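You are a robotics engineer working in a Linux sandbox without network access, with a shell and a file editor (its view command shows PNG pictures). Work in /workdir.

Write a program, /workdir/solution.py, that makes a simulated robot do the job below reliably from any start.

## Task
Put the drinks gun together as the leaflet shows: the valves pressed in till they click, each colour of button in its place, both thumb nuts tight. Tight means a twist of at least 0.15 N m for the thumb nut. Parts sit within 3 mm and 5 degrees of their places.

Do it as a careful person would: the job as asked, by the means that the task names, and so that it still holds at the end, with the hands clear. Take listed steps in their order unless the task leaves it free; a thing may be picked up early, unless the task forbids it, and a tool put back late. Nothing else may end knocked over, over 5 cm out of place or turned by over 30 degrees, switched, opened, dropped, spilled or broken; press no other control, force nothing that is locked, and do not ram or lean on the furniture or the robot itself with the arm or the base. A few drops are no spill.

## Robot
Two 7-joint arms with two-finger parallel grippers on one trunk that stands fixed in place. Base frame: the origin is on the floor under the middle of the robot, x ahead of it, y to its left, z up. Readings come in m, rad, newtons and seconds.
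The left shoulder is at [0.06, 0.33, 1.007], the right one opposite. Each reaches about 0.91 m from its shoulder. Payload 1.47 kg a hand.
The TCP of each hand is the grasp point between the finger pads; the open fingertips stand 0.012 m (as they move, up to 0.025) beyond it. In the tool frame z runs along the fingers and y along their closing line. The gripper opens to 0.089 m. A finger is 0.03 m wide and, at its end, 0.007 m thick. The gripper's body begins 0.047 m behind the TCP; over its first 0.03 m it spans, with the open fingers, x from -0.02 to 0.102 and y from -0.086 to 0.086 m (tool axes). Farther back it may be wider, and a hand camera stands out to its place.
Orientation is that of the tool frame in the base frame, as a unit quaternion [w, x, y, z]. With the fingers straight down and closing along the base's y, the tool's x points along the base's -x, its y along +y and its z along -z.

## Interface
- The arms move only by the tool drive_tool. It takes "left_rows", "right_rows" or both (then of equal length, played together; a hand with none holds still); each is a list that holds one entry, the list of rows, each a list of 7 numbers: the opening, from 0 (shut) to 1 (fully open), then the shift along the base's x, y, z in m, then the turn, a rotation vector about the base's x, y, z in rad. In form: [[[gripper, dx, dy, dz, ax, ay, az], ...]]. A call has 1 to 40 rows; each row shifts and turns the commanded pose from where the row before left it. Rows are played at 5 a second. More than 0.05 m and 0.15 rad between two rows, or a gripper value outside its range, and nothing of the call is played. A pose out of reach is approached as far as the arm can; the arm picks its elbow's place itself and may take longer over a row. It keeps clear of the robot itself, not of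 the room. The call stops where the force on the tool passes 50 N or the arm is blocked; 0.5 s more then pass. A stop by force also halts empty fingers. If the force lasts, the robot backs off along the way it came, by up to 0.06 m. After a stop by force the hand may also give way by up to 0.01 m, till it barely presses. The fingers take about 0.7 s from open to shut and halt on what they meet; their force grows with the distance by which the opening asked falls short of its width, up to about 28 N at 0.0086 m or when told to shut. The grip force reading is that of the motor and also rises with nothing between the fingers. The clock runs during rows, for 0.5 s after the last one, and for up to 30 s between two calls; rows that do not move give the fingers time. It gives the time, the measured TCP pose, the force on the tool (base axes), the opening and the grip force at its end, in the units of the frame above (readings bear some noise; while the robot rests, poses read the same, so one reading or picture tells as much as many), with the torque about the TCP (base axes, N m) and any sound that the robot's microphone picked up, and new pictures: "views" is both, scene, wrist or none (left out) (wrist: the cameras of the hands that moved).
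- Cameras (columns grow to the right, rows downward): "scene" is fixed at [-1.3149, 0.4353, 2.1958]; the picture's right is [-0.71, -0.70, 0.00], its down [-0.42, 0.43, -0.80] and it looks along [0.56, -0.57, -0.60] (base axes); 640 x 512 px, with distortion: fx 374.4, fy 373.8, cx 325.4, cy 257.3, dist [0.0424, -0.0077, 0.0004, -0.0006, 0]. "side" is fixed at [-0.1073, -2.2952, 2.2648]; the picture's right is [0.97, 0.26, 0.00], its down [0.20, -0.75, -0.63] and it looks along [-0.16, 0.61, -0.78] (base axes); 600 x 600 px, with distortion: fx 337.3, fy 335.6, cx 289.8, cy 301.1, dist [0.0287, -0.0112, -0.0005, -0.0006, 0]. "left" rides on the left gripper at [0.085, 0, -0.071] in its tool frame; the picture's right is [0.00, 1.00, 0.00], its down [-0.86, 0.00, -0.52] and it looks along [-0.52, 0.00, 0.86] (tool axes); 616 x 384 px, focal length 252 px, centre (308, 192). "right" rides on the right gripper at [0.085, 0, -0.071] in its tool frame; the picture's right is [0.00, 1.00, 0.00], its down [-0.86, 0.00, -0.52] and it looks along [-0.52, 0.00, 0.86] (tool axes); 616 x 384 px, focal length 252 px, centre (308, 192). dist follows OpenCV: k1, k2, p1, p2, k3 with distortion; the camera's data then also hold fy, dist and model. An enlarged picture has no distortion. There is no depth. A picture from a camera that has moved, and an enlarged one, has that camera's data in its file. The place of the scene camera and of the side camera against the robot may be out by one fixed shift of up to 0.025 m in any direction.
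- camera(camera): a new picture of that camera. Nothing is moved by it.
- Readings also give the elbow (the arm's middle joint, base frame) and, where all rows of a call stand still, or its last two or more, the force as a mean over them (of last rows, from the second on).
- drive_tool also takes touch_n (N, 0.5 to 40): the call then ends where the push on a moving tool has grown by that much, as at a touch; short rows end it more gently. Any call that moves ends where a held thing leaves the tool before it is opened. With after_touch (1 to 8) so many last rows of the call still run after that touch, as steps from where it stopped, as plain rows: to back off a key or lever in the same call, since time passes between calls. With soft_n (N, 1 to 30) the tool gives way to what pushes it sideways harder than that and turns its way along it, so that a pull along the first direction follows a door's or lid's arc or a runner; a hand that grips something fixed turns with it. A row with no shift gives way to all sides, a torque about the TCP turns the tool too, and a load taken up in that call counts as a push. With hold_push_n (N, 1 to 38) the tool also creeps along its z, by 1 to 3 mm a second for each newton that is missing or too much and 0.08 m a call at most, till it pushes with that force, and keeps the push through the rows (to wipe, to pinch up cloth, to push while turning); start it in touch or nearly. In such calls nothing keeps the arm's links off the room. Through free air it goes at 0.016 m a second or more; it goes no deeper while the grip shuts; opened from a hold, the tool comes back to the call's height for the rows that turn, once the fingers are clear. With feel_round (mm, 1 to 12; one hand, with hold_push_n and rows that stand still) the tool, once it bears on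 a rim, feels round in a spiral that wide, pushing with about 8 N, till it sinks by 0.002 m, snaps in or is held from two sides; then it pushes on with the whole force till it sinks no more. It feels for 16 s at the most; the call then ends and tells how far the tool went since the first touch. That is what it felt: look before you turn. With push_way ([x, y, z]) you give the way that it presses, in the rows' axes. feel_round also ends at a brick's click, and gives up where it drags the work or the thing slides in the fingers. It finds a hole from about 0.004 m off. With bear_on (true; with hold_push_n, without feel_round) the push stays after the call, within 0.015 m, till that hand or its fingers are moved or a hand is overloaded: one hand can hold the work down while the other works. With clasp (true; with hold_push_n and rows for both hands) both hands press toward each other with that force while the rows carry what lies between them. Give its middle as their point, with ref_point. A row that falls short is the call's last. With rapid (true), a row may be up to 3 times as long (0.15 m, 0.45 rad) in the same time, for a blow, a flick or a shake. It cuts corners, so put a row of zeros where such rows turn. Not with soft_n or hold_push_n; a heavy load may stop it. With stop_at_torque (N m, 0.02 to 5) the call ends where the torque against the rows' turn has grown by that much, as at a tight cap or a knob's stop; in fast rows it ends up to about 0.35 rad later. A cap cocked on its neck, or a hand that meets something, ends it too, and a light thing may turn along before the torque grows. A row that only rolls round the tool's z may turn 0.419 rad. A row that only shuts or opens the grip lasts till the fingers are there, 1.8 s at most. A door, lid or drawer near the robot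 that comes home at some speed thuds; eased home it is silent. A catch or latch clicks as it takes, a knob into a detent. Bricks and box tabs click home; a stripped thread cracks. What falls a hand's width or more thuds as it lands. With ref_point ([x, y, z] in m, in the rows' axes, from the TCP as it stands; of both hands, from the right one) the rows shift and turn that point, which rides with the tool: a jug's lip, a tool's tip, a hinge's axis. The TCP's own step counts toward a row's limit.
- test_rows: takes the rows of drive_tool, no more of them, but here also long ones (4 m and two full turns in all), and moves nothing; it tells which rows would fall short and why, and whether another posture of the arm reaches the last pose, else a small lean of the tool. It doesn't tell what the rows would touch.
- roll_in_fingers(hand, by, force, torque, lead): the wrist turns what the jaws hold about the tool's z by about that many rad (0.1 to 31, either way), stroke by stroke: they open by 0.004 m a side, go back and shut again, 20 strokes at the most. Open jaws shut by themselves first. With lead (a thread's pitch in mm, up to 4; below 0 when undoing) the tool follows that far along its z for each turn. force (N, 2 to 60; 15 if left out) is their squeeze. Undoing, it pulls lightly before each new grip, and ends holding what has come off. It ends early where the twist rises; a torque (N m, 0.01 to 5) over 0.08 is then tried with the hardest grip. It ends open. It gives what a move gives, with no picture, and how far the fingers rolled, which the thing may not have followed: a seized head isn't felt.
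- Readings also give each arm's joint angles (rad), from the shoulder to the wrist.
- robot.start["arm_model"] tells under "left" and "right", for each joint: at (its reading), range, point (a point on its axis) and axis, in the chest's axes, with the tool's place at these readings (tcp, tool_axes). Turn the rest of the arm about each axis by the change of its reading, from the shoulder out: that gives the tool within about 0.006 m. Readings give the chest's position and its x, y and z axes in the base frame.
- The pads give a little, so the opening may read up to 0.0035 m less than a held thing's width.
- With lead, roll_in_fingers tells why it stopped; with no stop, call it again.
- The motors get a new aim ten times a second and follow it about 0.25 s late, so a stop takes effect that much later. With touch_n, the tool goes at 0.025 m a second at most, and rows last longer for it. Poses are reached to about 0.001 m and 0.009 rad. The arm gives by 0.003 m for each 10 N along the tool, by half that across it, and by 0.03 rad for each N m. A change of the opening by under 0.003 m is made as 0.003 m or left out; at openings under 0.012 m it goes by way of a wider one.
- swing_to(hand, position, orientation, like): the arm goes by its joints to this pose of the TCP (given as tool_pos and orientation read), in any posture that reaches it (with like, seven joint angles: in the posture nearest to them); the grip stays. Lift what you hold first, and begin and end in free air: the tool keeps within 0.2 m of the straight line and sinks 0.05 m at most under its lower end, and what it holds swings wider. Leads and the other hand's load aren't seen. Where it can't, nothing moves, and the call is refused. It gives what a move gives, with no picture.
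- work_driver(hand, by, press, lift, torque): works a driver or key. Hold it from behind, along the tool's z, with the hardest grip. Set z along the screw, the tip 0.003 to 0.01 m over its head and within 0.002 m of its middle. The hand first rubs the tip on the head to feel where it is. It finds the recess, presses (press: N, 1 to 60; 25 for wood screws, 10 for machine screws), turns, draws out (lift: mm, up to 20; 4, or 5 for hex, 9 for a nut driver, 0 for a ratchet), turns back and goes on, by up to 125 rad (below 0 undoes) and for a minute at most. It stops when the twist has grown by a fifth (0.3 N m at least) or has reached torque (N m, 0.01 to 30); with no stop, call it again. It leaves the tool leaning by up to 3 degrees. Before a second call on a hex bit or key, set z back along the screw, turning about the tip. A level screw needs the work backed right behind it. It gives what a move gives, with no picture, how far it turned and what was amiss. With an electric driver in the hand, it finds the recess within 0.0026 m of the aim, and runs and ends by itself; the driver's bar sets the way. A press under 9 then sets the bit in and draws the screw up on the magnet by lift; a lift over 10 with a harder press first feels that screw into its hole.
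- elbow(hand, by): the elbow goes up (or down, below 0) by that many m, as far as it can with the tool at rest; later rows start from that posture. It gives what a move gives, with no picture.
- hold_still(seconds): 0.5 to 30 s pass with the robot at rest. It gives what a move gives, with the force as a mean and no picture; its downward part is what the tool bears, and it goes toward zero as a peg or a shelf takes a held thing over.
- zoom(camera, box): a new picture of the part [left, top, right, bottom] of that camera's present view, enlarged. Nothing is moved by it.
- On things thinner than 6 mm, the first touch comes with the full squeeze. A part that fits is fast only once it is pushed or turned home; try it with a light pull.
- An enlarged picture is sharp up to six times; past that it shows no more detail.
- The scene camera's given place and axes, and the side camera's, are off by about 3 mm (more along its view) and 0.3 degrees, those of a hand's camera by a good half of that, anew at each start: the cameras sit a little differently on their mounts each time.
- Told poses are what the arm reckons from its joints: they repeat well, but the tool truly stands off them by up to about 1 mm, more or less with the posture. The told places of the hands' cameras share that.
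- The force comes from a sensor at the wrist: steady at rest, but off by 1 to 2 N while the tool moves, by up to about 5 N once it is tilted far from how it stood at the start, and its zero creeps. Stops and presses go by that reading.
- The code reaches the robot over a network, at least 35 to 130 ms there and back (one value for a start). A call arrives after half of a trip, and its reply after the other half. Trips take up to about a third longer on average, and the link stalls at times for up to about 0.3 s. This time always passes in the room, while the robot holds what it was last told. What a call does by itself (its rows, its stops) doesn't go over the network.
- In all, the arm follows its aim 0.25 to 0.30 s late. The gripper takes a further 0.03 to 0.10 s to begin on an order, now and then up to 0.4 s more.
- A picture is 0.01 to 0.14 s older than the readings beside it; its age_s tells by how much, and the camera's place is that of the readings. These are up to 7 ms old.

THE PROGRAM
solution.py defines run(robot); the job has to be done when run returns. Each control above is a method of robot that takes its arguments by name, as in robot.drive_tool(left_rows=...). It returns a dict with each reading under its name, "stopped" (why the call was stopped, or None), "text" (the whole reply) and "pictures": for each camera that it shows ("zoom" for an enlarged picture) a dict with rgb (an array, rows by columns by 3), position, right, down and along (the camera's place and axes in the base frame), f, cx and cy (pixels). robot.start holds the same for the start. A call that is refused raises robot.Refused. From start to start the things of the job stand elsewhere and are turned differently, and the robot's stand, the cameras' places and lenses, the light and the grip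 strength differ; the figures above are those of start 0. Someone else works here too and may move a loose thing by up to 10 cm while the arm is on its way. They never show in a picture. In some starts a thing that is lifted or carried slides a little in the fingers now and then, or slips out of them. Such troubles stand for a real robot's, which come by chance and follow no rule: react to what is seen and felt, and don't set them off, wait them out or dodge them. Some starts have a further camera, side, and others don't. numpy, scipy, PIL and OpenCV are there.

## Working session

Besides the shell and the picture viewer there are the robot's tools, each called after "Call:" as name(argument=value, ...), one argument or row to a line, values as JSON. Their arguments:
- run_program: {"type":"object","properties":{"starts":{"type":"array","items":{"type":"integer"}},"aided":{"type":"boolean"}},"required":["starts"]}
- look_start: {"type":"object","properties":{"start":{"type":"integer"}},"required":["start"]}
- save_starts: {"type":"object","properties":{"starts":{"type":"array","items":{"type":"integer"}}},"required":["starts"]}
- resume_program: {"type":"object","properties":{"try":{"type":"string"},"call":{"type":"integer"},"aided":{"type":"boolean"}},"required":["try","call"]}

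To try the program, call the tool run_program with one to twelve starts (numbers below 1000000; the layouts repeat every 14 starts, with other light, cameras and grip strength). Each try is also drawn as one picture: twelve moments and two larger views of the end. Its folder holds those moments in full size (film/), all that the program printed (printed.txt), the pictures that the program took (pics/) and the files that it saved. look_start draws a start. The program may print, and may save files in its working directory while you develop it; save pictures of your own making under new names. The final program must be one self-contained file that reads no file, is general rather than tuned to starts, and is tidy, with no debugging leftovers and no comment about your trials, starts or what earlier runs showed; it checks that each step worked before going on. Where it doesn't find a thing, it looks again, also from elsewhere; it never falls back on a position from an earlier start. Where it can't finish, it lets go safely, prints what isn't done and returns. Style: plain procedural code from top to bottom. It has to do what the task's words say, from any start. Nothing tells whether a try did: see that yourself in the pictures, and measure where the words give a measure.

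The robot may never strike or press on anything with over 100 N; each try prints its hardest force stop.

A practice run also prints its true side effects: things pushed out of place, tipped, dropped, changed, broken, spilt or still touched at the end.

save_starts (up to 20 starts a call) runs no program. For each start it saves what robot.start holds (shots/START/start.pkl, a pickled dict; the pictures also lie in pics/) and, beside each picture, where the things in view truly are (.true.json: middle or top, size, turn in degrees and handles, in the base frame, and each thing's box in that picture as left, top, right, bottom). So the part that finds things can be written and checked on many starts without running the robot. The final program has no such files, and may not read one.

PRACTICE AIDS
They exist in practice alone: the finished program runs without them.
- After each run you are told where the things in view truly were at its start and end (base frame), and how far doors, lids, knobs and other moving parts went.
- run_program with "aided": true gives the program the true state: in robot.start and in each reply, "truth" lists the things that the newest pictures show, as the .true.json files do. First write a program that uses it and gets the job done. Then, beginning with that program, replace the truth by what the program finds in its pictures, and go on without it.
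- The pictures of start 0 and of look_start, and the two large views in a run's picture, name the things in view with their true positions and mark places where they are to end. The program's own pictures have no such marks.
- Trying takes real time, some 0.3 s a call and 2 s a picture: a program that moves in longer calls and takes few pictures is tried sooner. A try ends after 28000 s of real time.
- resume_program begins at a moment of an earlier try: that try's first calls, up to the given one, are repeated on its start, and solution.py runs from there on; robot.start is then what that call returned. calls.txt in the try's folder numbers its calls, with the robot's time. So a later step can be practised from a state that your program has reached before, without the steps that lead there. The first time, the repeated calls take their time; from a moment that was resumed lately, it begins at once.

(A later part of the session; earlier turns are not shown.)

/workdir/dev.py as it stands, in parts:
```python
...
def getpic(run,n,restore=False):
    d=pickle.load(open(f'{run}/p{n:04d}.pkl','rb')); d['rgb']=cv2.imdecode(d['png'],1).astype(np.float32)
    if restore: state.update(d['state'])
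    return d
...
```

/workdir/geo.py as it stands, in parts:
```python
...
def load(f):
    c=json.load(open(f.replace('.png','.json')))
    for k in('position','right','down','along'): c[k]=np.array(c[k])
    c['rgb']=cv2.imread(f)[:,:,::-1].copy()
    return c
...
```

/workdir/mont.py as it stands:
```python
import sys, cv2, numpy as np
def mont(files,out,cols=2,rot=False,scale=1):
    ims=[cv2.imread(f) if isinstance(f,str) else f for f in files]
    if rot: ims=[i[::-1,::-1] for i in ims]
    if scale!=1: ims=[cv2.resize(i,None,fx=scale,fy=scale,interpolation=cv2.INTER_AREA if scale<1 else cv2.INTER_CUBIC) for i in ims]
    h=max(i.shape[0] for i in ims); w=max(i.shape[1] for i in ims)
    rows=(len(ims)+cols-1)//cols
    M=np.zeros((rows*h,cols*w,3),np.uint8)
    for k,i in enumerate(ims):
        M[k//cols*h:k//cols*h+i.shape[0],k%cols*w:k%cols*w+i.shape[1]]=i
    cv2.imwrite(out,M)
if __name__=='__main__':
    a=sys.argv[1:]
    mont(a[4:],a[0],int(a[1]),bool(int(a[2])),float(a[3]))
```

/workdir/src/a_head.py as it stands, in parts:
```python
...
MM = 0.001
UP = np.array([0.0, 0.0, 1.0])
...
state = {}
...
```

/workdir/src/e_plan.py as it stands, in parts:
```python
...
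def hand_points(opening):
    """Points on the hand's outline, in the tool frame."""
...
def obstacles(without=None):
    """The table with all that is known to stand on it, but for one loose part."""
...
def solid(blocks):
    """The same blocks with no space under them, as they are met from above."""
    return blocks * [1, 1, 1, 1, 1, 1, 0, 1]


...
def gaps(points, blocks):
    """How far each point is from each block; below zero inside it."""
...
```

```bash
cd /workdir; for s in 15 16 17 18 19 27; do echo == $s; ./L runs/023_start$s | grep -E "TROUBLE|REGRIP|locate|PLAN (face|ret)|\] in |\] top (True|False)|stroke" | grep -vE "\] in [0-7]\.|stroke None" | cut -c1-190 | awk '!/\] top/ || n++>5'; done
```

```text
== 15
[223] PLAN retainer left cost 1.646 0.267 (0.65, 0, 0, 0) yaws 0.17 0.003
[245] top True [ 1. -0.26 0.46]
[368] PLAN face plate left cost 6.066 0.796 (0.65, 0, 0.16, 0) yaws -0.121 0.004
[402] top True [ 0.03 -0.66 0.76]
[440] top True [0.48 0.14 0.95]
[447] stroke stopped in row 4 (left hand): the torque grew by the amount asked; the commanded pose is now the measured one -0.1 -0.346
[451] stroke stopped in row 3 (left hand): the torque grew by the amount asked; the commanded pose is now the measured one -0.13 -0.218
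[457] top True [-0.62 0.34 -0.05]
[495] stroke stopped in row 3 (right hand): the torque grew by the amount asked; the commanded pose is now the measured one -0.01 -0.208
[499] stroke stopped in row 5 (right hand): the torque grew by the amount asked; the commanded pose is now the measured one -0.17 -0.388
[504] top True [-0.27 0.24 0.15]
== 16
[218] PLAN retainer left cost 3.206 1.242 (0.75, 0, 0, 0) yaws 0.027 -0.002
[240] top True [-0.15 0.48 0.5 ]
[320] in 8.393 [1.41 0.7 9.19]
[348] in 8.1 [0.92 1.07 9.2 ]
[376] in 8.293 [0.42 1.52 8.39]
[391] PLAN face plate right cost 5.093 0.067 (0.65, 0, 0, 0) yaws -0.019 -0.005
[416] top True [0.7 0.5 0.76]
[449] stroke stopped in row 3 (right hand): the torque grew by the amount asked; the commanded pose is now the measured one -0.09 -0.212
[453] stroke stopped in row 3 (right hand): the torque grew by the amount asked; the commanded pose is now the measured one -0.09 -0.194
[458] top True [ 0.14 -0.72 0.05]
[492] stroke stopped in row 4 (right hand): the torque grew by the amount asked; the commanded pose is now the measured one -0.14 -0.325
[496] stroke stopped in row 6 (right hand): the torque grew by the amount asked; the commanded pose is now the measured one -0.12 -0.513
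[501] top True [ 0.28 -0.46 -0.29]
== 17
[220] PLAN retainer left cost 5.505 0.127 (0.65, 0, 0, 0) yaws 0.143 -0.002
[241] top True [ 0.2 -0.44 0.46]
[361] PLAN face plate left cost 2.053 0.503 (0.75, 0, 0, 0) yaws -0.128 -0.002
[369] TROUBLE face plate the fingers met something on their way to it
[396] locate face plate [774.21 -94.83 744.93] [771.85 -94.84 746.86] [-0.01 0.01 1. ] 0.748
[398] PLAN face plate right cost 1.637 0.144 (0.55, 0, 0, 0) yaws -0.136 -0.002
[419] top True [ 0.83 -0.09 0.99]
[450] stroke stopped in row 5 (right hand): the torque grew by the amount asked; the commanded pose is now the measured one -0.11 -0.265
[454] stroke stopped in row 5 (right hand): the torque grew by the amount asked; the commanded pose is now the measured one -0.07 -0.313
[459] top True [0.01 0.26 0.35]
[504] top True [0.11 0.48 1.45]
[512] stroke stopped in row 4 (left hand): the torque grew by the amount asked; the commanded pose is now the measured one -0.15 -0.31
[516] stroke stopped in row 3 (left hand): the torque grew by the amount asked; the commanded pose is now the measured one 0.03 -0.13
[521] top True [ 0.31 -0.32 0.15]
== 18
[218] PLAN retainer left cost 1.456 0.08 (0.65, 0, 0, 0) yaws 0.053 -0.004
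[249] top True [-0.17 -0.08 0.76]
[337] TROUBLE white button the fingers met something on their way to it
[362] locate white button [697.29 36. 814.03] [697.93 18.75 808.49] [ 0.98 -0.02 0.18] 0.342
[368] locate white button [801.56 37.89 814.03] [795.6 34.23 811.8 ] [-0. -1. -0.03] 0.29
[374] locate white button [697.36 -6.42 814.03] [697.2 -4.07 809.67] [ 0.99 -0.04 0.11] 0.365
[380] locate white button [743.01 28.6 740.42] [755.55 16.21 737.72] [ 0.75 -0.48 0.45] 0.138
[386] locate white button [800.05 -2.1 814.03] [810.9 -5.12 797.53] [-0.96 -0.01 -0.29] 0.271
[392] locate white button [757.13 13.36 740.42] [766.62 5.65 732.76] [ 0.82 -0.48 -0.31] 0.129
[398] locate white button [645.03 9.92 740.42] [625.02 20.2 740.92] [0.73 0.52 0.43] 0.216
[404] locate white button [672.21 19.5 740.42] [673.84 25.97 749.34] [ 0.02 -0.84 0.54] 0.206
[431] locate white button [596.6 -13.94 740.42] [598.35 -13.02 730.71] [ 0.99 -0.02 0.16] 0.267
[437] locate white button [626.3 -52.19 735.38] [624.33 -57.76 737.96] [0. 0.01 1. ] 0.646
[487] PLAN face plate right cost 5.651 0.001 (0.65, 0, 0, 0) yaws 0.277 0.0
[511] top True [0.6 0.17 1.06]
[544] stroke stopped in row 7 (right hand): the torque grew by the amount asked; the commanded pose is now the measured one -0.2 -0.555
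[548] stroke stopped in row 3 (right hand): the torque grew by the amount asked; the commanded pose is now the measured one -0.14 -0.15
[554] top True [-0.49 0.01 0.85]
[598] top True [0.68 0.01 2.45]
[606] stroke stopped in row 3 (left hand): the torque grew by the amount asked; the commanded pose is now the measured one -0.06 -0.244
[610] stroke stopped in row 3 (left hand): the torque grew by the amount asked; the commanded pose is now the measured one -0.15 -0.244
[615] top True [-0.02 -0.29 0.85]
== 19
[224] PLAN retainer right cost 3.879 1.255 (0.75, 0, 0, 0) yaws -0.227 -0.002
[243] top True [0.99 0.89 0.6 ]
[348] REGRIP blue button right 1.65 yaw 5.027 tilt 0.0 0.0 axis [ 0. 0. -1.] 2 0.016 0.029
[368] locate blue button [621.06 -81.43 738.93] [622.26 -80.62 737.74] [ 0. -0.01 1. ] 0.74
[393] PLAN face plate left cost 2.522 0.344 (0.75, 0, 0, 0) yaws -0.001 -0.002
[413] top True [-0.17 0.3 0.4 ]
[451] top True [-0.25 -0.22 1.55]
[465] top True [ 0.05 -0.02 0.15]
[472] stroke stopped in row 4 (left hand): the torque grew by the amount asked; the commanded pose is now the measured one -0.01 -0.327
[476] stroke stopped in row 6 (left hand): the torque grew by the amount asked; the commanded pose is now the measured one -0.09 -0.465
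[481] top True [-0.05 -0.52 -0.05]
[496] TROUBLE nut the part slipped out of the fingers
[524] locate nut [688.17 -64.32 736.08] [693.93 -64.72 740.63] [-0.93 0.09 0.37] 0.574
[526] REGRIP nut right 3.767 yaw 6.397 tilt 1.2 0.015 axis [ 0.01 -0. -1. ] 2 0.023 0.036
[546] locate nut [644.62 -85.18 743.6 ] [642.77 -86.02 741.03] [ 0.07 -0.09 0.99] 0.624
[553] TROUBLE nut it is no longer where it was seen
[578] locate nut [ 574.25 -158.35 736.08] [ 573.52 -157.45 740.78] [-0.96 0.29 0.02] 0.57
[580] REGRIP nut right 1.323 yaw 5.985 tilt 1.2 -0.346 axis [-0.34 -0. -0.94] 2 0.023 0.036
[600] locate nut [ 544.47 -160.49 740.8 ] [ 543.49 -159.54 741.01] [ 0.01 -0.02 1. ] 0.647
[613] TROUBLE nut the part slipped out of the fingers
[639] locate nut [558.14 -60.72 736.08] [557.93 -61.26 739.11] [-0.01 -0. -1. ] 0.668
[641] REGRIP nut right 14.954 yaw -0.174 tilt -0.35 1.2 axis [0.34 0. 0.94] 2 0.014 0.027
[661] locate nut [594.77 -83.84 741.8 ] [593.18 -81.23 740.7 ] [ 0.9 0.43 -0.05] 0.517
[662] REGRIP nut right 12.0 yaw 0.444 tilt 0.0 0.046 axis [1. 0. 0.05] 2 0.023 0.036
[682] locate nut [594.78 -84. 742.71] [593.5 -83.29 739.77] [0.91 0.41 0. ] 0.536
[683] REGRIP nut right 5.437 yaw 6.492 tilt -0.2 1.2 axis [ 0.98 0. -0.2 ] 2 0.023 0.036
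[694] TROUBLE nut the right hand did not get where it was sent (out of reach)
[733] locate nut [623.44 -85.46 736.08] [618.81 -86.26 739.45] [ 0.01 -0. 1. ] 0.693
[770] stroke stopped in row 3 (right hand): the torque grew by the amount asked; the commanded pose is now the measured one -0.05 -0.202
[774] stroke stopped in row 4 (right hand): the torque grew by the amount asked; the commanded pose is now the measured one -0.16 -0.184
[780] top True [-0.3 0.24 0.05]
== 27
[224] PLAN retainer left cost 6.154 0.288 (0.65, 0, -0.16, 0) yaws 0.983 0.779
[246] top True [-0.59 0.7 0.46]
[374] PLAN face plate left cost 1.816 0.23 (0.65, 0, 0, 0) yaws 0.783 0.783
[396] top True [ 0.05 -0.14 0.26]
[410] TROUBLE nut the part slipped out of the fingers
[436] locate nut [328.7 664.1 736.68] [331.63 660.79 740.25] [-0. -0.01 1. ] 0.645
[472] top True [ 0.34 -0.71 0.35]
[479] stroke stopped in row 2 (left hand): the torque grew by the amount asked; the commanded pose is now the measured one -0.25 -0.016
[483] stroke stopped in row 3 (left hand): the torque grew by the amount asked; the commanded pose is now the measured one -0.31 -0.061
[489] top True [ 0.34 -0.31 0.15]
[528] top True [ 0.63 -0.76 0.55]
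[540] top True [ 0.13 -0.16 -0.25]
[547] stroke stopped in row 4 (left hand): the torque grew by the amount asked; the commanded pose is now the measured one -0.14 -0.257
[551] stroke stopped in row 6 (left hand): the torque grew by the amount asked; the commanded pose is now the measured one -0.01 -0.505
[556] top True [-0.37 0.94 -0.45]
```

View /workdir/runs/023_start19/film.png

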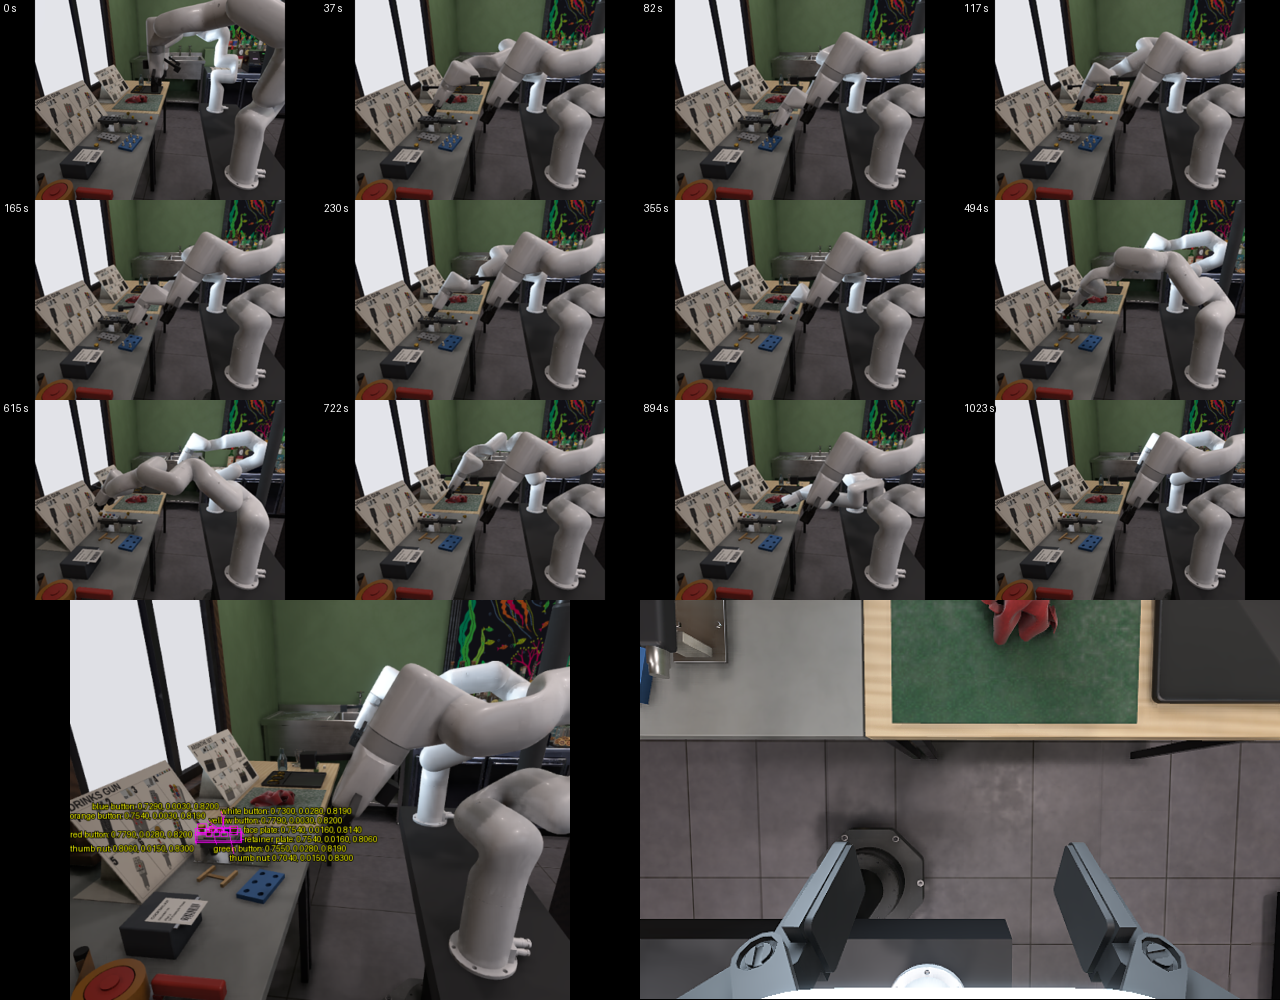

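```bash
cd /workdir && ./L runs/023_start27 | awk -F'[][]' '$2>=476 && $2<=484' | cut -c1-230; echo; ./L runs/023_start15 | awk -F'[][]' '$2>=492 && $2<=500' | cut -c1-230; echo;  ./L runs/023_start17 | awk -F'[][]' '$2>=365 && $2<=370' | cut -c1-200; echo;  ./L runs/023_start18 | awk -F'[][]' '$2>=333 && $2<=338' | cut -c1-200; echo; ./L runs/023_start19 | awk -F'[][]' '($2>=683 && $2<=706) || ($2>=546 && $2<=553)' | cut -c1-250
```

```text
[476] drive l 27 t 630.6 [556. 577. 860.] F [0.1, -0.2, -0.4] M [0.03, -0.03, 0.02] w 28.8 0.1 
[477] drive l 5 t 632.3 [557.7 575.2 860.6] F [0.8, 0.1, -0.5] M [0.01, 0.08, 0.05] w 28.8 0.0 
[478] drive l 1 t 633.3 [557.2 575.7 860.4] F [-0.22, 0.42, -0.21] M [0.0, 0.01, 0.04] w 22.8 27.7 
[479] drive l 10 {'stop_at_torque': 0.22} t 634.2 [556.9 576.8 860.4] F [-0.9, 1.6, -0.1] M [0.02, 0.0, -0.21] w 22.8 27.2 stopped in row 2 (left hand): the torque grew by the amount asked; the commanded pose is now the measured o
[479] stroke stopped in row 2 (left hand): the torque grew by the amount asked; the commanded pose is now the measured one -0.25 -0.016
[480] drive l 1 t 635.3 [557.3 575.8 860.7] F [0.07, 0.72, -0.45] M [-0.02, 0.0, -0.01] w 28.8 0.0 
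[481] drive l 2 t 636.4 [558.1 575.4 860.3] F [0.2, 0.0, 0.0] M [-0.02, 0.02, 0.01] w 28.8 0.0 
[482] drive l 1 t 637.4 [557.6 575.9 860.3] F [-0.74, 0.51, -0.08] M [-0.01, -0.08, 0.02] w 22.8 27.8 
[483] drive l 10 {'stop_at_torque': 0.28} t 638.5 [557.1 577.1 860.2] F [-1.7, 1.6, -0.5] M [0.0, -0.04, -0.29] w 22.8 27.9 stopped in row 3 (left hand): the torque grew by the amount asked; the commanded pose is now the measured 
[483] stroke stopped in row 3 (left hand): the torque grew by the amount asked; the commanded pose is now the measured one -0.31 -0.061
[484] drive l 1 t 639.5 [557.6 576.5 860.5] F [0.02, 0.64, -0.38] M [-0.04, 0.04, 0.0] w 28.3 0.1 

[492] drive r 5 t 706.1 [699.6 12.5 861.5] F [0.5, 0.6, -1.1] M [-0.06, -0.04, -0.03] w 28.5 0.1 
[493] drive r 5 t 707.8 [700. 10.4 860.8] F [0.6, 1.1, -1.0] M [-0.1, 0.0, -0.03] w 28.5 0.2 
[494] drive r 1 t 708.9 [700. 11. 861.1] F [0.39, 1.75, -0.74] M [-0.14, 0.09, -0.11] w 22.6 28.0 
[495] drive r 10 {'stop_at_torque': 0.22} t 710.3 [700.1 11. 861.1] F [-1.2, 1.2, 0.1] M [-0.23, -0.02, -0.12] w 22.6 27.8 stopped in row 3 (right hand): the torque grew by the amount asked; the commanded pose is now the measured 
[495] stroke stopped in row 3 (right hand): the torque grew by the amount asked; the commanded pose is now the measured one -0.01 -0.208
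[496] drive r 1 t 711.3 [700.2 12. 861.1] F [0.42, 0.76, -0.92] M [-0.09, -0.04, -0.05] w 29.2 0.1 
[497] drive r 3 t 712.6 [701.5 11.3 860. ] F [0.6, 1.3, -0.8] M [-0.12, 0.01, -0.04] w 29.2 0.2 
[498] drive r 1 t 713.6 [700.8 11.1 859.7] F [0.88, 1.02, -0.69] M [-0.15, 0.1, 0.03] w 22.9 28.1 
[499] drive r 10 {'stop_at_torque': 0.28} t 715.4 [701. 12.7 859.8] F [1.5, -0.7, -1.0] M [-0.1, 0.02, -0.14] w 22.6 27.5 stopped in row 5 (right hand): the torque grew by the amount asked; the commanded pose is now the measured o
[499] stroke stopped in row 5 (right hand): the torque grew by the amount asked; the commanded pose is now the measured one -0.17 -0.388
[500] drive r 1 t 716.5 [700.8 13.4 860.1] F [0.62, 0.32, -0.92] M [-0.05, 0.0, -0.02] w 29.2 0.0 

[365] test ['every row is in reach', "{'every row is in reach': ''}"]
[366] drive l 7 t 442.3 [761.8 -95.1 841.5] F [1.28, -0.03, -1.37] M [-0.06, -0.02, -0.04] w 62.0 0.1 
[367] measure face plate [0.75 2.33 0. ] [771.87 -92.8 741.93] 0.799
[368] drive l 2 t 443.8 [763. -92.3 806.7] F [1.0, 0.2, -1.1] M [-0.05, 0.0, -0.06] w 62.0 0.1 
[369] drive l 9 {'touch_n': 5} t 446.4 [763.3 -93.2 774.7] F [0.8, 0.0, -1.3] M [-0.05, -0.02, -0.04] w 62.0 0.0 stopped in row 9 (left hand): touch
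[369] TROUBLE face plate the fingers met something on their way to it
[370] drive l 6 t 448.2 [761.6 -93.9 819.6] F [0.6, 0.2, -1.7] M [-0.07, -0.07, -0.04] w 62.0 0.0 

[333] test ['every row is in reach', "{'every row is in reach': ''}"]
[334] drive l 11 t 433.0 [613. -58.7 805.7] F [0.3, -0.19, -0.83] M [0.01, -0.04, 0.01] w 28.8 0.1 
[335] measure white button [1.36 0.44 0. ] [623.46 -57.81 729.33] 0.515
[336] drive l 2 t 434.4 [614. -58.3 806. ] F [0.1, -0.1, -0.5] M [0.01, -0.04, 0.01] w 28.8 0.0 
[337] drive l 8 {'touch_n': 5} t 436.7 [614.9 -58.2 776.1] F [0.4, -0.2, 0.1] M [0.06, -0.02, 0.02] w 28.8 0.2 stopped in row 8 (left hand): touch
[337] TROUBLE white button the fingers met something on their way to it
[338] drive l 6 t 438.6 [613.1 -58.6 820.9] F [0.2, 0.0, -0.7] M [0.01, -0.06, 0.01] w 28.8 0.1 

[546] locate nut [644.62 -85.18 743.6 ] [642.77 -86.02 741.03] [ 0.07 -0.09 0.99] 0.624
[547] test ['every row is in reach', "{'every row is in reach': ''}"]
[547] PLAN nut right cost 0.311 0.012 (0.65, 0, 0, 0) yaws 0.524 0.783
[548] test ['every row is in reach', "{'every row is in reach': ''}"]
[549] drive r 9 t 716.3 [711.2 -29.6 888.7] F [0.57, 0.14, 0.25] M [-0.02, 0.06, 0.05] w 88.4 0.1 
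[550] gun [-0.94 0.04 0. ] 0.0 0.708 [753.27 15.11 803.53]
[551] test ['every row is in reach', "{'every row is in reach': ''}"]
[552] drive r 6 t 718.3 [639. -89.6 810.2] F [0.21, -0.23, 0.05] M [-0.01, 0.06, 0.04] w 35.6 0.1 
[553] measure nut [ 8.76 -9.5 0. ] [651.53 -95.52 730.03] 0.046
[553] TROUBLE nut it is no longer where it was seen
[683] test ['every row is in reach', "{'every row is in reach': ''}"]
[683] REGRIP nut right 5.437 yaw 6.492 tilt -0.2 1.2 axis [ 0.98 0. -0.2 ] 2 0.023 0.036
[684] test ['every row is in reach', "{'every row is in reach': ''}"]
[685] drive r 10 t 878.9 [605.7 -80.6 800.9] F [0.22, -0.19, 0.37] M [0.01, 0.01, 0.02] w 35.6 0.1 
[686] measure nut [ 0.44 -0.46 0. ] [583.88 -88.22 741.53] 0.598
[687] drive r 2 t 880.1 [606.9 -81.5 801. ] F [-0.1, 0.0, 0.5] M [0.01, -0.03, 0.02] w 35.6 0.0 
[688] drive r 9 {'touch_n': 5} t 882.5 [606.1 -81.5 761.5] F [0.1, 0.1, 0.7] M [0.01, 0.0, 0.02] w 35.6 0.0 
[689] drive r 1 t 883.5 [606.1 -81.6 761.6] F [0.14, 0.07, 0.73] M [0.0, 0.01, 0.02] w 24.1 28.3 
[690] drive r 7 t 885.5 [606.4 -81. 803.9] F [0.2, 0.1, -0.1] M [0.0, 0.01, 0.02] w 24.1 27.8 
[691] test ['every row is in reach', "{'every row is in reach': ''}"]
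[692] test ['every row is in reach', "{'every row is in reach': ''}"]
[693] drive r 14 t 890.8 [604.2 -90.1 798.6] F [0.56, -0.35, -0.04] M [-0.02, 0.03, 0.06] w 24.1 28.1 
[694] drive r 4 t 891.6 [604.2 -90.1 798.6] F [0.5, -0.4, -0.3] M [-0.01, 0.05, 0.09] w 24.1 27.6 right hand out of reach, approached as far as the arm can: row 1 (row 1: joint 2, 5 at its end (1 is at the shoulder); short by 0.017 m and 0.017 rad)
[694] TROUBLE nut the right hand did not get where it was sent (out of reach)
[695] drive r 10 {'touch_n': 12} t 894.2 [603.9 -90. 844.2] F [0.6, -0.2, -0.5] M [-0.01, 0.03, 0.07] w 23.7 27.9 
[696] test ['right hand would fall short: row 2 (row 2: joint 5 at its end (1 is at the shoulder); short by 0.046 m and 0.0 rad; another posture of the arm reaches the last pose)']
[697] test ['right hand would fall short: row 2 (row 2: joint 5 at its end (1 is at the shoulder); short by 0.054 m and 0.0 rad; another posture of the arm reaches the last pose)']
[698] test ['right hand would fall short: row 2 (row 2: joint 5 at its end (1 is at the shoulder); short by 0.052 m and 0.0 rad; another posture of the arm reaches the last pose)']
[699] test ['right hand would fall short: row 2 (row 2: joint 5 at its end (1 is at the shoulder); short by 0.06 m and 0.0 rad; another posture of the arm reaches the last pose)']
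[700] test ['right hand would fall short: row 2 (row 2: joint 5 at its end (1 is at the shoulder); short by 0.055 m and 0.0 rad; another posture of the arm reaches the last pose)']
[701] test ["right hand would fall short: row 1, 2 (row 1: the arm would meet the robot's body; short by 0.012 m and 0.017 rad; another posture of the arm reaches the last pose)"]
[702] test ['right hand would fall short: row 1, 2 (row 1: joint 5 at its end (1 is at the shoulder); short by 0.013 m and 0.017 rad; another posture of the arm reaches the last pose)']
[703] test ['every row is in reach', "{'every row is in reach': ''}"]
[704] test ['every row is in reach', "{'every row is in reach': ''}"]
[705] drive r 6 t 897.1 [606.3 -96.7 796.5] F [0.6, -0.03, -0.21] M [-0.04, 0.08, 0.11] w 23.7 27.8 
[706] drive r 4 t 898.5 [606.2 -96.5 765.8] F [0.53, -0.2, -0.28] M [-0.07, 0.07, 0.09] w 23.7 27.5 
```

```bash
cd /workdir && ./L runs/023_start17 | grep -B1 "touch$" | grep -v "^--" | cut -c1-150 | head -16; echo; for s in 17 18; do ./L runs/023_start$s | grep -E "PLAN (face|white)" ; done; grep -n "touch" runs/023_start17/calls.txt | sed -n 1,3p; ls runs/023_start17/film runs/023_start17/pics | head -20; python3 - <<'E'
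from dev import *
for s,n,name in ((17,367,'face plate'),(18,335,'white button')):
    p=getpic(f'runs/023_start{s}',n,True)
    part=[q for q in state['loose'] if q['name']==name][0]
    B=solid(obstacles(part)); pts=hand_points(p['opening'])
    pos={17:[763.3,-93.2,774.7],18:[614.9,-58.2,776.1]}[s]
    for dz in (0,-8):
        G=gaps(np.array(pos)*MM+dz*MM*UP+pts@p['tool'].T,B)
        for b in np.argsort(G.min(axis=0))[:3]:
            i=G[:,b].argmin(); print(s,dz,'gap',round(G[i,b]*1000,1),'pt',pts[i]*1000,'block',B[b]*1000)
E
```

```text
[10] drive r 5 t 15.7 [764. 12.9 837.9] F [-0.8, -1.1, -0.4] M [0.13, -0.11, 0.09] w 0.0 22.8 
[11] drive r 13 {'touch_n': 3.0} t 17.5 [764. 12.4 832.2] F [-1.0, -0.7, -0.2] M [0.09, -0.13, 0.06] w 0.0 22.7 stopped in row 6 (right hand): touch
[45] drive r 5 t 53.8 [776.6 22.7 856.2] F [-0.6, -0.9, -0.5] M [0.13, -0.1, 0.04] w 9.9 28.5 
[46] drive r 11 {'touch_n': 3.0} t 56.6 [776.6 22.4 845.6] F [-0.2, -0.9, -0.6] M [0.15, -0.12, 0.04] w 9.9 28.5 stopped in row 11 (right hand): touch
[53] drive r 2 t 65.2 [778.4 24.1 856.7] F [-0.3, -0.8, -0.3] M [0.12, -0.05, 0.05] w 0.0 22.6 
[54] drive r 9 {'touch_n': 3.0} t 67.0 [778.2 24.1 852.7] F [-0.4, -0.5, 0.3] M [0.1, -0.11, 0.02] w 0.0 22.4 stopped in row 6 (right hand): touch
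[75] drive r 2 t 91.1 [774.4 -2.3 856.6] F [-0.6, -0.8, -0.6] M [0.11, -0.11, 0.05] w 9.9 27.3 
[76] drive r 10 {'touch_n': 3.0} t 93.3 [774.5 -1.2 847.8] F [-0.6, -0.2, 0.2] M [0.12, -0.12, 0.04] w 9.9 27.8 stopped in row 8 (right hand): touch
[84] drive r 2 t 104.6 [777.1 -0.4 856.9] F [-0.7, -1.0, -0.4] M [0.13, -0.12, 0.07] w 0.0 22.3 
[85] drive r 9 {'touch_n': 3.0} t 106.3 [777.3 -0.1 852.7] F [-0.6, -0.8, 0.5] M [0.11, -0.09, 0.06] w 0.0 23.2 stopped in row 6 (right hand): touch
[107] drive r 2 t 131.3 [750.2 23.2 855.9] F [-0.7, -1.0, -0.5] M [0.14, -0.11, 0.04] w 9.9 27.5 
[108] drive r 10 {'touch_n': 3.0} t 134.0 [749.9 23. 846.2] F [-0.1, -0.9, -0.2] M [0.12, -0.15, 0.03] w 9.9 28.6 stopped in row 10 (right hand): touc
[115] drive r 2 t 142.6 [752.5 24.7 856.5] F [-0.5, -0.8, -0.6] M [0.13, -0.1, 0.04] w 0.0 22.5 
[116] drive r 9 {'touch_n': 3.0} t 144.6 [752.8 24.6 852.2] F [-0.3, -0.9, 0.4] M [0.12, -0.07, 0.05] w 0.0 22.2 stopped in row 7 (right hand): touch
[137] drive r 2 t 168.8 [750.4 -0.7 855.9] F [-0.6, -0.8, -0.4] M [0.1, -0.1, 0.05] w 9.9 27.9 
[138] drive r 10 {'touch_n': 3.0} t 171.3 [750.5 -1.1 846.7] F [-0.2, -0.3, 0.0] M [0.09, -0.13, 0.03] w 9.9 27.4 stopped in row 10 (right hand): touc

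[323] PLAN white button left cost 2.745 1.522 (0.65, 0, 0, 0) yaws 0.758 0.522
[361] PLAN face plate left cost 2.053 0.503 (0.75, 0, 0, 0) yaws -0.128 -0.002
[398] PLAN face plate right cost 1.637 0.144 (0.55, 0, 0, 0) yaws -0.136 -0.002
[332] PLAN white button left cost 3.905 2.639 (0.75, 0, 0, 0) yaws 0.057 0.524
[439] PLAN white button right cost 2.507 0.019 (0.75, 0, 0, 0) yaws 0.301 0.786
[487] PLAN face plate right cost 5.651 0.001 (0.65, 0, 0, 0) yaws 0.277 0.0
runs/023_start17/film:
00_0s.png
01_38s.png
02_62s.png
03_96s.png
04_123s.png
05_176s.png
06_219s.png
07_310s.png
08_388s.png
09_536s.png
10_627s.png
11_718s.png

runs/023_start17/pics:
000_left.json
000_left.png
000_right.json
000_right.png
000_scene.json
17 0 gap 2.9 pt [-15.   -72.47 -42.64] block [753.85  14.81  -1.81  63.    28.     0.     0.   803.43]
17 0 gap 3.9 pt [-15.   -72.47 -42.64] block [753.85  14.81  -1.81  62.    27.     0.     0.   808.43]
17 0 gap 9.4 pt [-15.   -72.47 -42.64] block [728.83   2.36   0.     0.     0.     9.5    0.   811.93]
17 -8 gap 2.9 pt [-15.   -72.47 -42.64] block [753.85  14.81  -1.81  63.    28.     0.     0.   803.43]
17 -8 gap 3.9 pt [-15.   -72.47 -42.64] block [753.85  14.81  -1.81  62.    27.     0.     0.   808.43]
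17 -8 gap 9.4 pt [-15.   -72.47 -42.64] block [728.83   2.36   0.     0.     0.     9.5    0.   811.93]
18 0 gap 3.3 pt [-15.   -55.4  -34.28] block [634.49  15.04   0.17  56.    17.     0.     0.   801.83]
18 0 gap 8.8 pt [-15.   -55.87 -38.28] block [561.49  15.02   0.17  17.    11.     0.     0.   798.83]
18 0 gap 13.5 pt [-15.   -46.   -18.28] block [602.49  15.03   0.17   7.    18.     0.     0.   774.83]
18 -8 gap 2.5 pt [ 15.   -55.4  -34.28] block [634.49  15.04   0.17  56.    17.     0.     0.   801.83]
18 -8 gap 8.8 pt [-15.   -55.87 -38.28] block [561.49  15.02   0.17  17.    11.     0.     0.   798.83]
18 -8 gap 10.4 pt [-15.    21.9   24.72] block [   0.      0.      0.   9000.   9000.      0.      0.    729.33]
```

```bash
cd /workdir && grep -E "^\[(528|53[0-9]|58[2-9]|59[0-2]|64[3-9]|65[0-3]|685|690|693|694|705|706)\] +(drive|swing)" runs/023_start19/log.txt | sed -E 's/ F .* j / j /; s/  +/ /g' | cut -c1-150; grep -E "^\[(527|53[0-9]|581|59[0-2]|642|65[0-3]|69[12])\] +test" runs/023_start19/log.txt | cut -c1-140; python3 - <<'E'
import pickle,numpy as np
np.set_printoptions(precision=3,suppress=True)
m=pickle.load(open('/workdir/shots/0/start.pkl','rb'))['arm_model']['right']
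print(np.array(m['range']).T)
E
```

```text
[528] drive r 8 t 689.7 [673.5 -67.3 797. ] j [-0.22 0.85 0.76 1.99 -2.67 0.94 2.4 ] 
[530] drive r 2 t 690.9 [673.5 -67.4 797. ] j [-0.22 0.85 0.76 1.99 -2.67 0.94 2.4 ] 
[531] drive r 9 {'touch_n': 5} t 693.3 [673.5 -66.7 757.4] j [-0.18 0.95 0.72 1.95 -2.74 0.99 2.42] 
[532] drive r 1 t 694.3 [673.3 -66.6 757.3] j [-0.18 0.95 0.72 1.95 -2.74 0.99 2.42] 
[533] drive r 7 t 696.3 [673.9 -67.1 799.3] j [-0.22 0.85 0.76 1.98 -2.67 0.93 2.39] 
[536] drive r 12 t 699.9 [651.8 -85.2 806.7] j [-0.23 1.01 0.96 1.39 -0.86 1.17 0.83] 
[537] drive r 4 t 701.3 [651.7 -85.2 775.9] j [-0.22 1.05 0.93 1.4 -0.89 1.12 0.84] 
[538] drive r 11 {'touch_n': 2.0} t 703.4 [652. -85.2 769. ] j [-0.21 1.06 0.92 1.4 -0.89 1.11 0.85] stopped in row 8 (right hand): touch
[539] drive r 1 t 704.4 [652. -85.2 768.9] j [-0.21 1.06 0.92 1.4 -0.89 1.11 0.85] 
[582] drive r 9 t 748.9 [ 555.3 -152.7 796.8] j [-1.27 -1.41 2.04 2.48 0.33 -0.31 1.39] 
[584] drive r 2 t 750.1 [ 555.3 -152.6 796.8] j [-1.27 -1.41 2.04 2.48 0.33 -0.31 1.39] 
[585] drive r 8 {'touch_n': 5} t 752.3 [ 555.3 -152.2 756.9] j [-1.29 -1.51 2.11 2.42 0.38 -0.31 1.45] 
[586] drive r 1 t 753.5 [ 555.4 -152.3 756.9] j [-1.29 -1.51 2.11 2.42 0.38 -0.31 1.45] 
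[587] drive r 7 t 755.5 [ 555.1 -153.2 798.3] j [-1.27 -1.4 2.04 2.48 0.33 -0.31 1.38] 
[590] drive r 16 t 759.7 [ 558.6 -155.5 802.4] j [-2.41 -0.73 2.63 1.54 0.32 1.32 -0.21] 
[591] drive r 4 t 761.1 [ 558.8 -155.4 771.1] j [-2.38 -0.81 2.58 1.55 0.39 1.27 -0.24] 
[592] drive r 11 {'touch_n': 2.0} t 763.5 [ 558.7 -155.4 761.9] j [-2.38 -0.82 2.58 1.55 0.4 1.26 -0.25] stopped in row 9 (right hand): touch
[643] drive r 12 t 820.5 [574.2 -63.1 805.2] j [-2.21 -0.99 2.28 1.29 0.83 1.54 0.18] 
[645] drive r 2 t 821.7 [575.2 -62.9 805.4] j [-2.21 -1. 2.28 1.28 0.83 1.54 0.18] 
[646] drive r 8 {'touch_n': 5} t 823.9 [575.1 -63.1 765.5] j [-2.23 -1.04 2.33 1.3 0.84 1.47 0.17] 
[647] drive r 1 t 825.1 [575. -63. 765.5] j [-2.23 -1.04 2.33 1.3 0.84 1.47 0.17] 
[648] drive r 7 t 827.0 [575.2 -63.4 806.9] j [-2.21 -0.99 2.29 1.29 0.82 1.53 0.19] 
[651] drive r 16 t 832.4 [572.1 -94.1 797.1] j [-2.41 -0.88 2.82 2.37 -0.01 -1.27 0.26] 
[652] drive r 4 t 833.8 [572.6 -94. 766.1] j [-2.3 -1.03 2.71 2.31 0.02 -1.31 0.4 ] 
[653] drive r 11 {'touch_n': 2.0} t 835.9 [572.6 -93.7 757.8] j [-2.25 -1.08 2.66 2.29 0.04 -1.32 0.46] stopped in row 8 (right hand): touch
[685] drive r 10 t 878.9 [605.7 -80.6 800.9] j [-2.24 -0.94 2.39 1.33 0.63 1.33 -0.12] 
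[690] drive r 7 t 885.5 [606.4 -81. 803.9] j [-2.24 -0.93 2.4 1.33 0.62 1.33 -0.12] 
[693] drive r 14 t 890.8 [604.2 -90.1 798.6] j [-1.18 -2.02 1.85 2.27 3.06 0.88 -1.1 ] 
[694] drive r 4 t 891.6 [604.2 -90.1 798.6] j [-1.18 -2.02 1.85 2.27 3.06 0.88 -1.1 ] right hand out of reach, approached as far as the arm can: row 1
[705] drive r 6 t 897.1 [606.3 -96.7 796.5] j [-1.56 -1.55 1.88 2.32 2.98 1.49 -1.8 ] 
[706] drive r 4 t 898.5 [606.2 -96.5 765.8] j [-1.64 -1.45 1.98 2.28 2.96 1.46 -1.95] 
[527]   test ['every row is in reach', "{'every row is in reach': ''}"]
[534]   test ['every row is in reach', "{'every row is in reach': ''}"]
[535]   test ['every row is in reach', "{'every row is in reach': ''}"]
[581]   test ['every row is in reach', "{'every row is in reach': ''}"]
[642]   test ['every row is in reach', "{'every row is in reach': ''}"]
[650]   test ['every row is in reach', "{'every row is in reach': ''}"]
[691]   test ['every row is in reach', "{'every row is in reach': ''}"]
[692]   test ['every row is in reach', "{'every row is in reach': ''}"]
[[-3.054 -2.025 -3.054 -0.052 -3.054 -1.658 -3.054]
 [ 3.054  2.059  3.054  3.159  3.054  3.107  3.054]]
```

```bash
cd /workdir && ls && wc -l src/*.py solution.py && cat build.py ed.py L
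```

```text
L
build.py
data
dev.py
devhooks.py
ed.py
geo.py
lib0.py
mont.py
pics
runs
shots
show.py
solution.py
src
src_old
src_v1
start0
t1.py
t10.py
t11.py
t12.py
t13.py
t14.py
t15.py
t2.py
t3.py
t4.py
t5.py
t6.py
t7.py
t8.py
t9.py
x1.py
x10.py
x11.py
x2.py
x3.py
x4.py
x5.py
x6.py
x7.py
x8.py
x9.py
xlib.py
   132 src/a_head.py
   121 src/b_vis.py
   323 src/c_models.py
   172 src/d_motion.py
   193 src/e_plan.py
   141 src/f_search.py
   193 src/g_handle.py
   138 src/g_stray.py
   166 src/g_tip.py
   254 src/h_job.py
  1877 solution.py
  3710 total
import sys, glob
src=''.join(open(f).read() for f in sorted(glob.glob('src/*.py')))
if sys.argv[1]=='final':
    src=''.join(l for l in src.splitlines(True) if '#DEV' not in l)
else:
    src+=open('devhooks.py').read()
    if sys.argv[1]!='dev': src+=''.join(open(a).read() for a in sys.argv[1:])
open('solution.py','w').write(src)
compile(src,'solution.py','exec')
import re
def sub(path, old, new, count=1):
    s=open(path).read(); assert old in s, (path, old[:60]); open(path,'w').write(s.replace(old,new,count))
def block(path, name, new):
    s=open(path).read()
    m=re.search(r'^def '+name+r'\(.*?(?=^def |^# -----|\Z)', s, re.S|re.M); assert m,(path,name)
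    tail='\n\n\n' if m.end()<len(s) else '\n'
    open(path,'w').write(s[:m.start()]+(new.strip('\n')+tail if new else '')+s[m.end():])
#!/bin/bash
# L [run dir] : compact log
R=${1:-$(ls -d /workdir/runs/* | tail -1)}
sed -E 's/ j \[[^]]*\]//; s/  +/ /g' $R/log.txt
```

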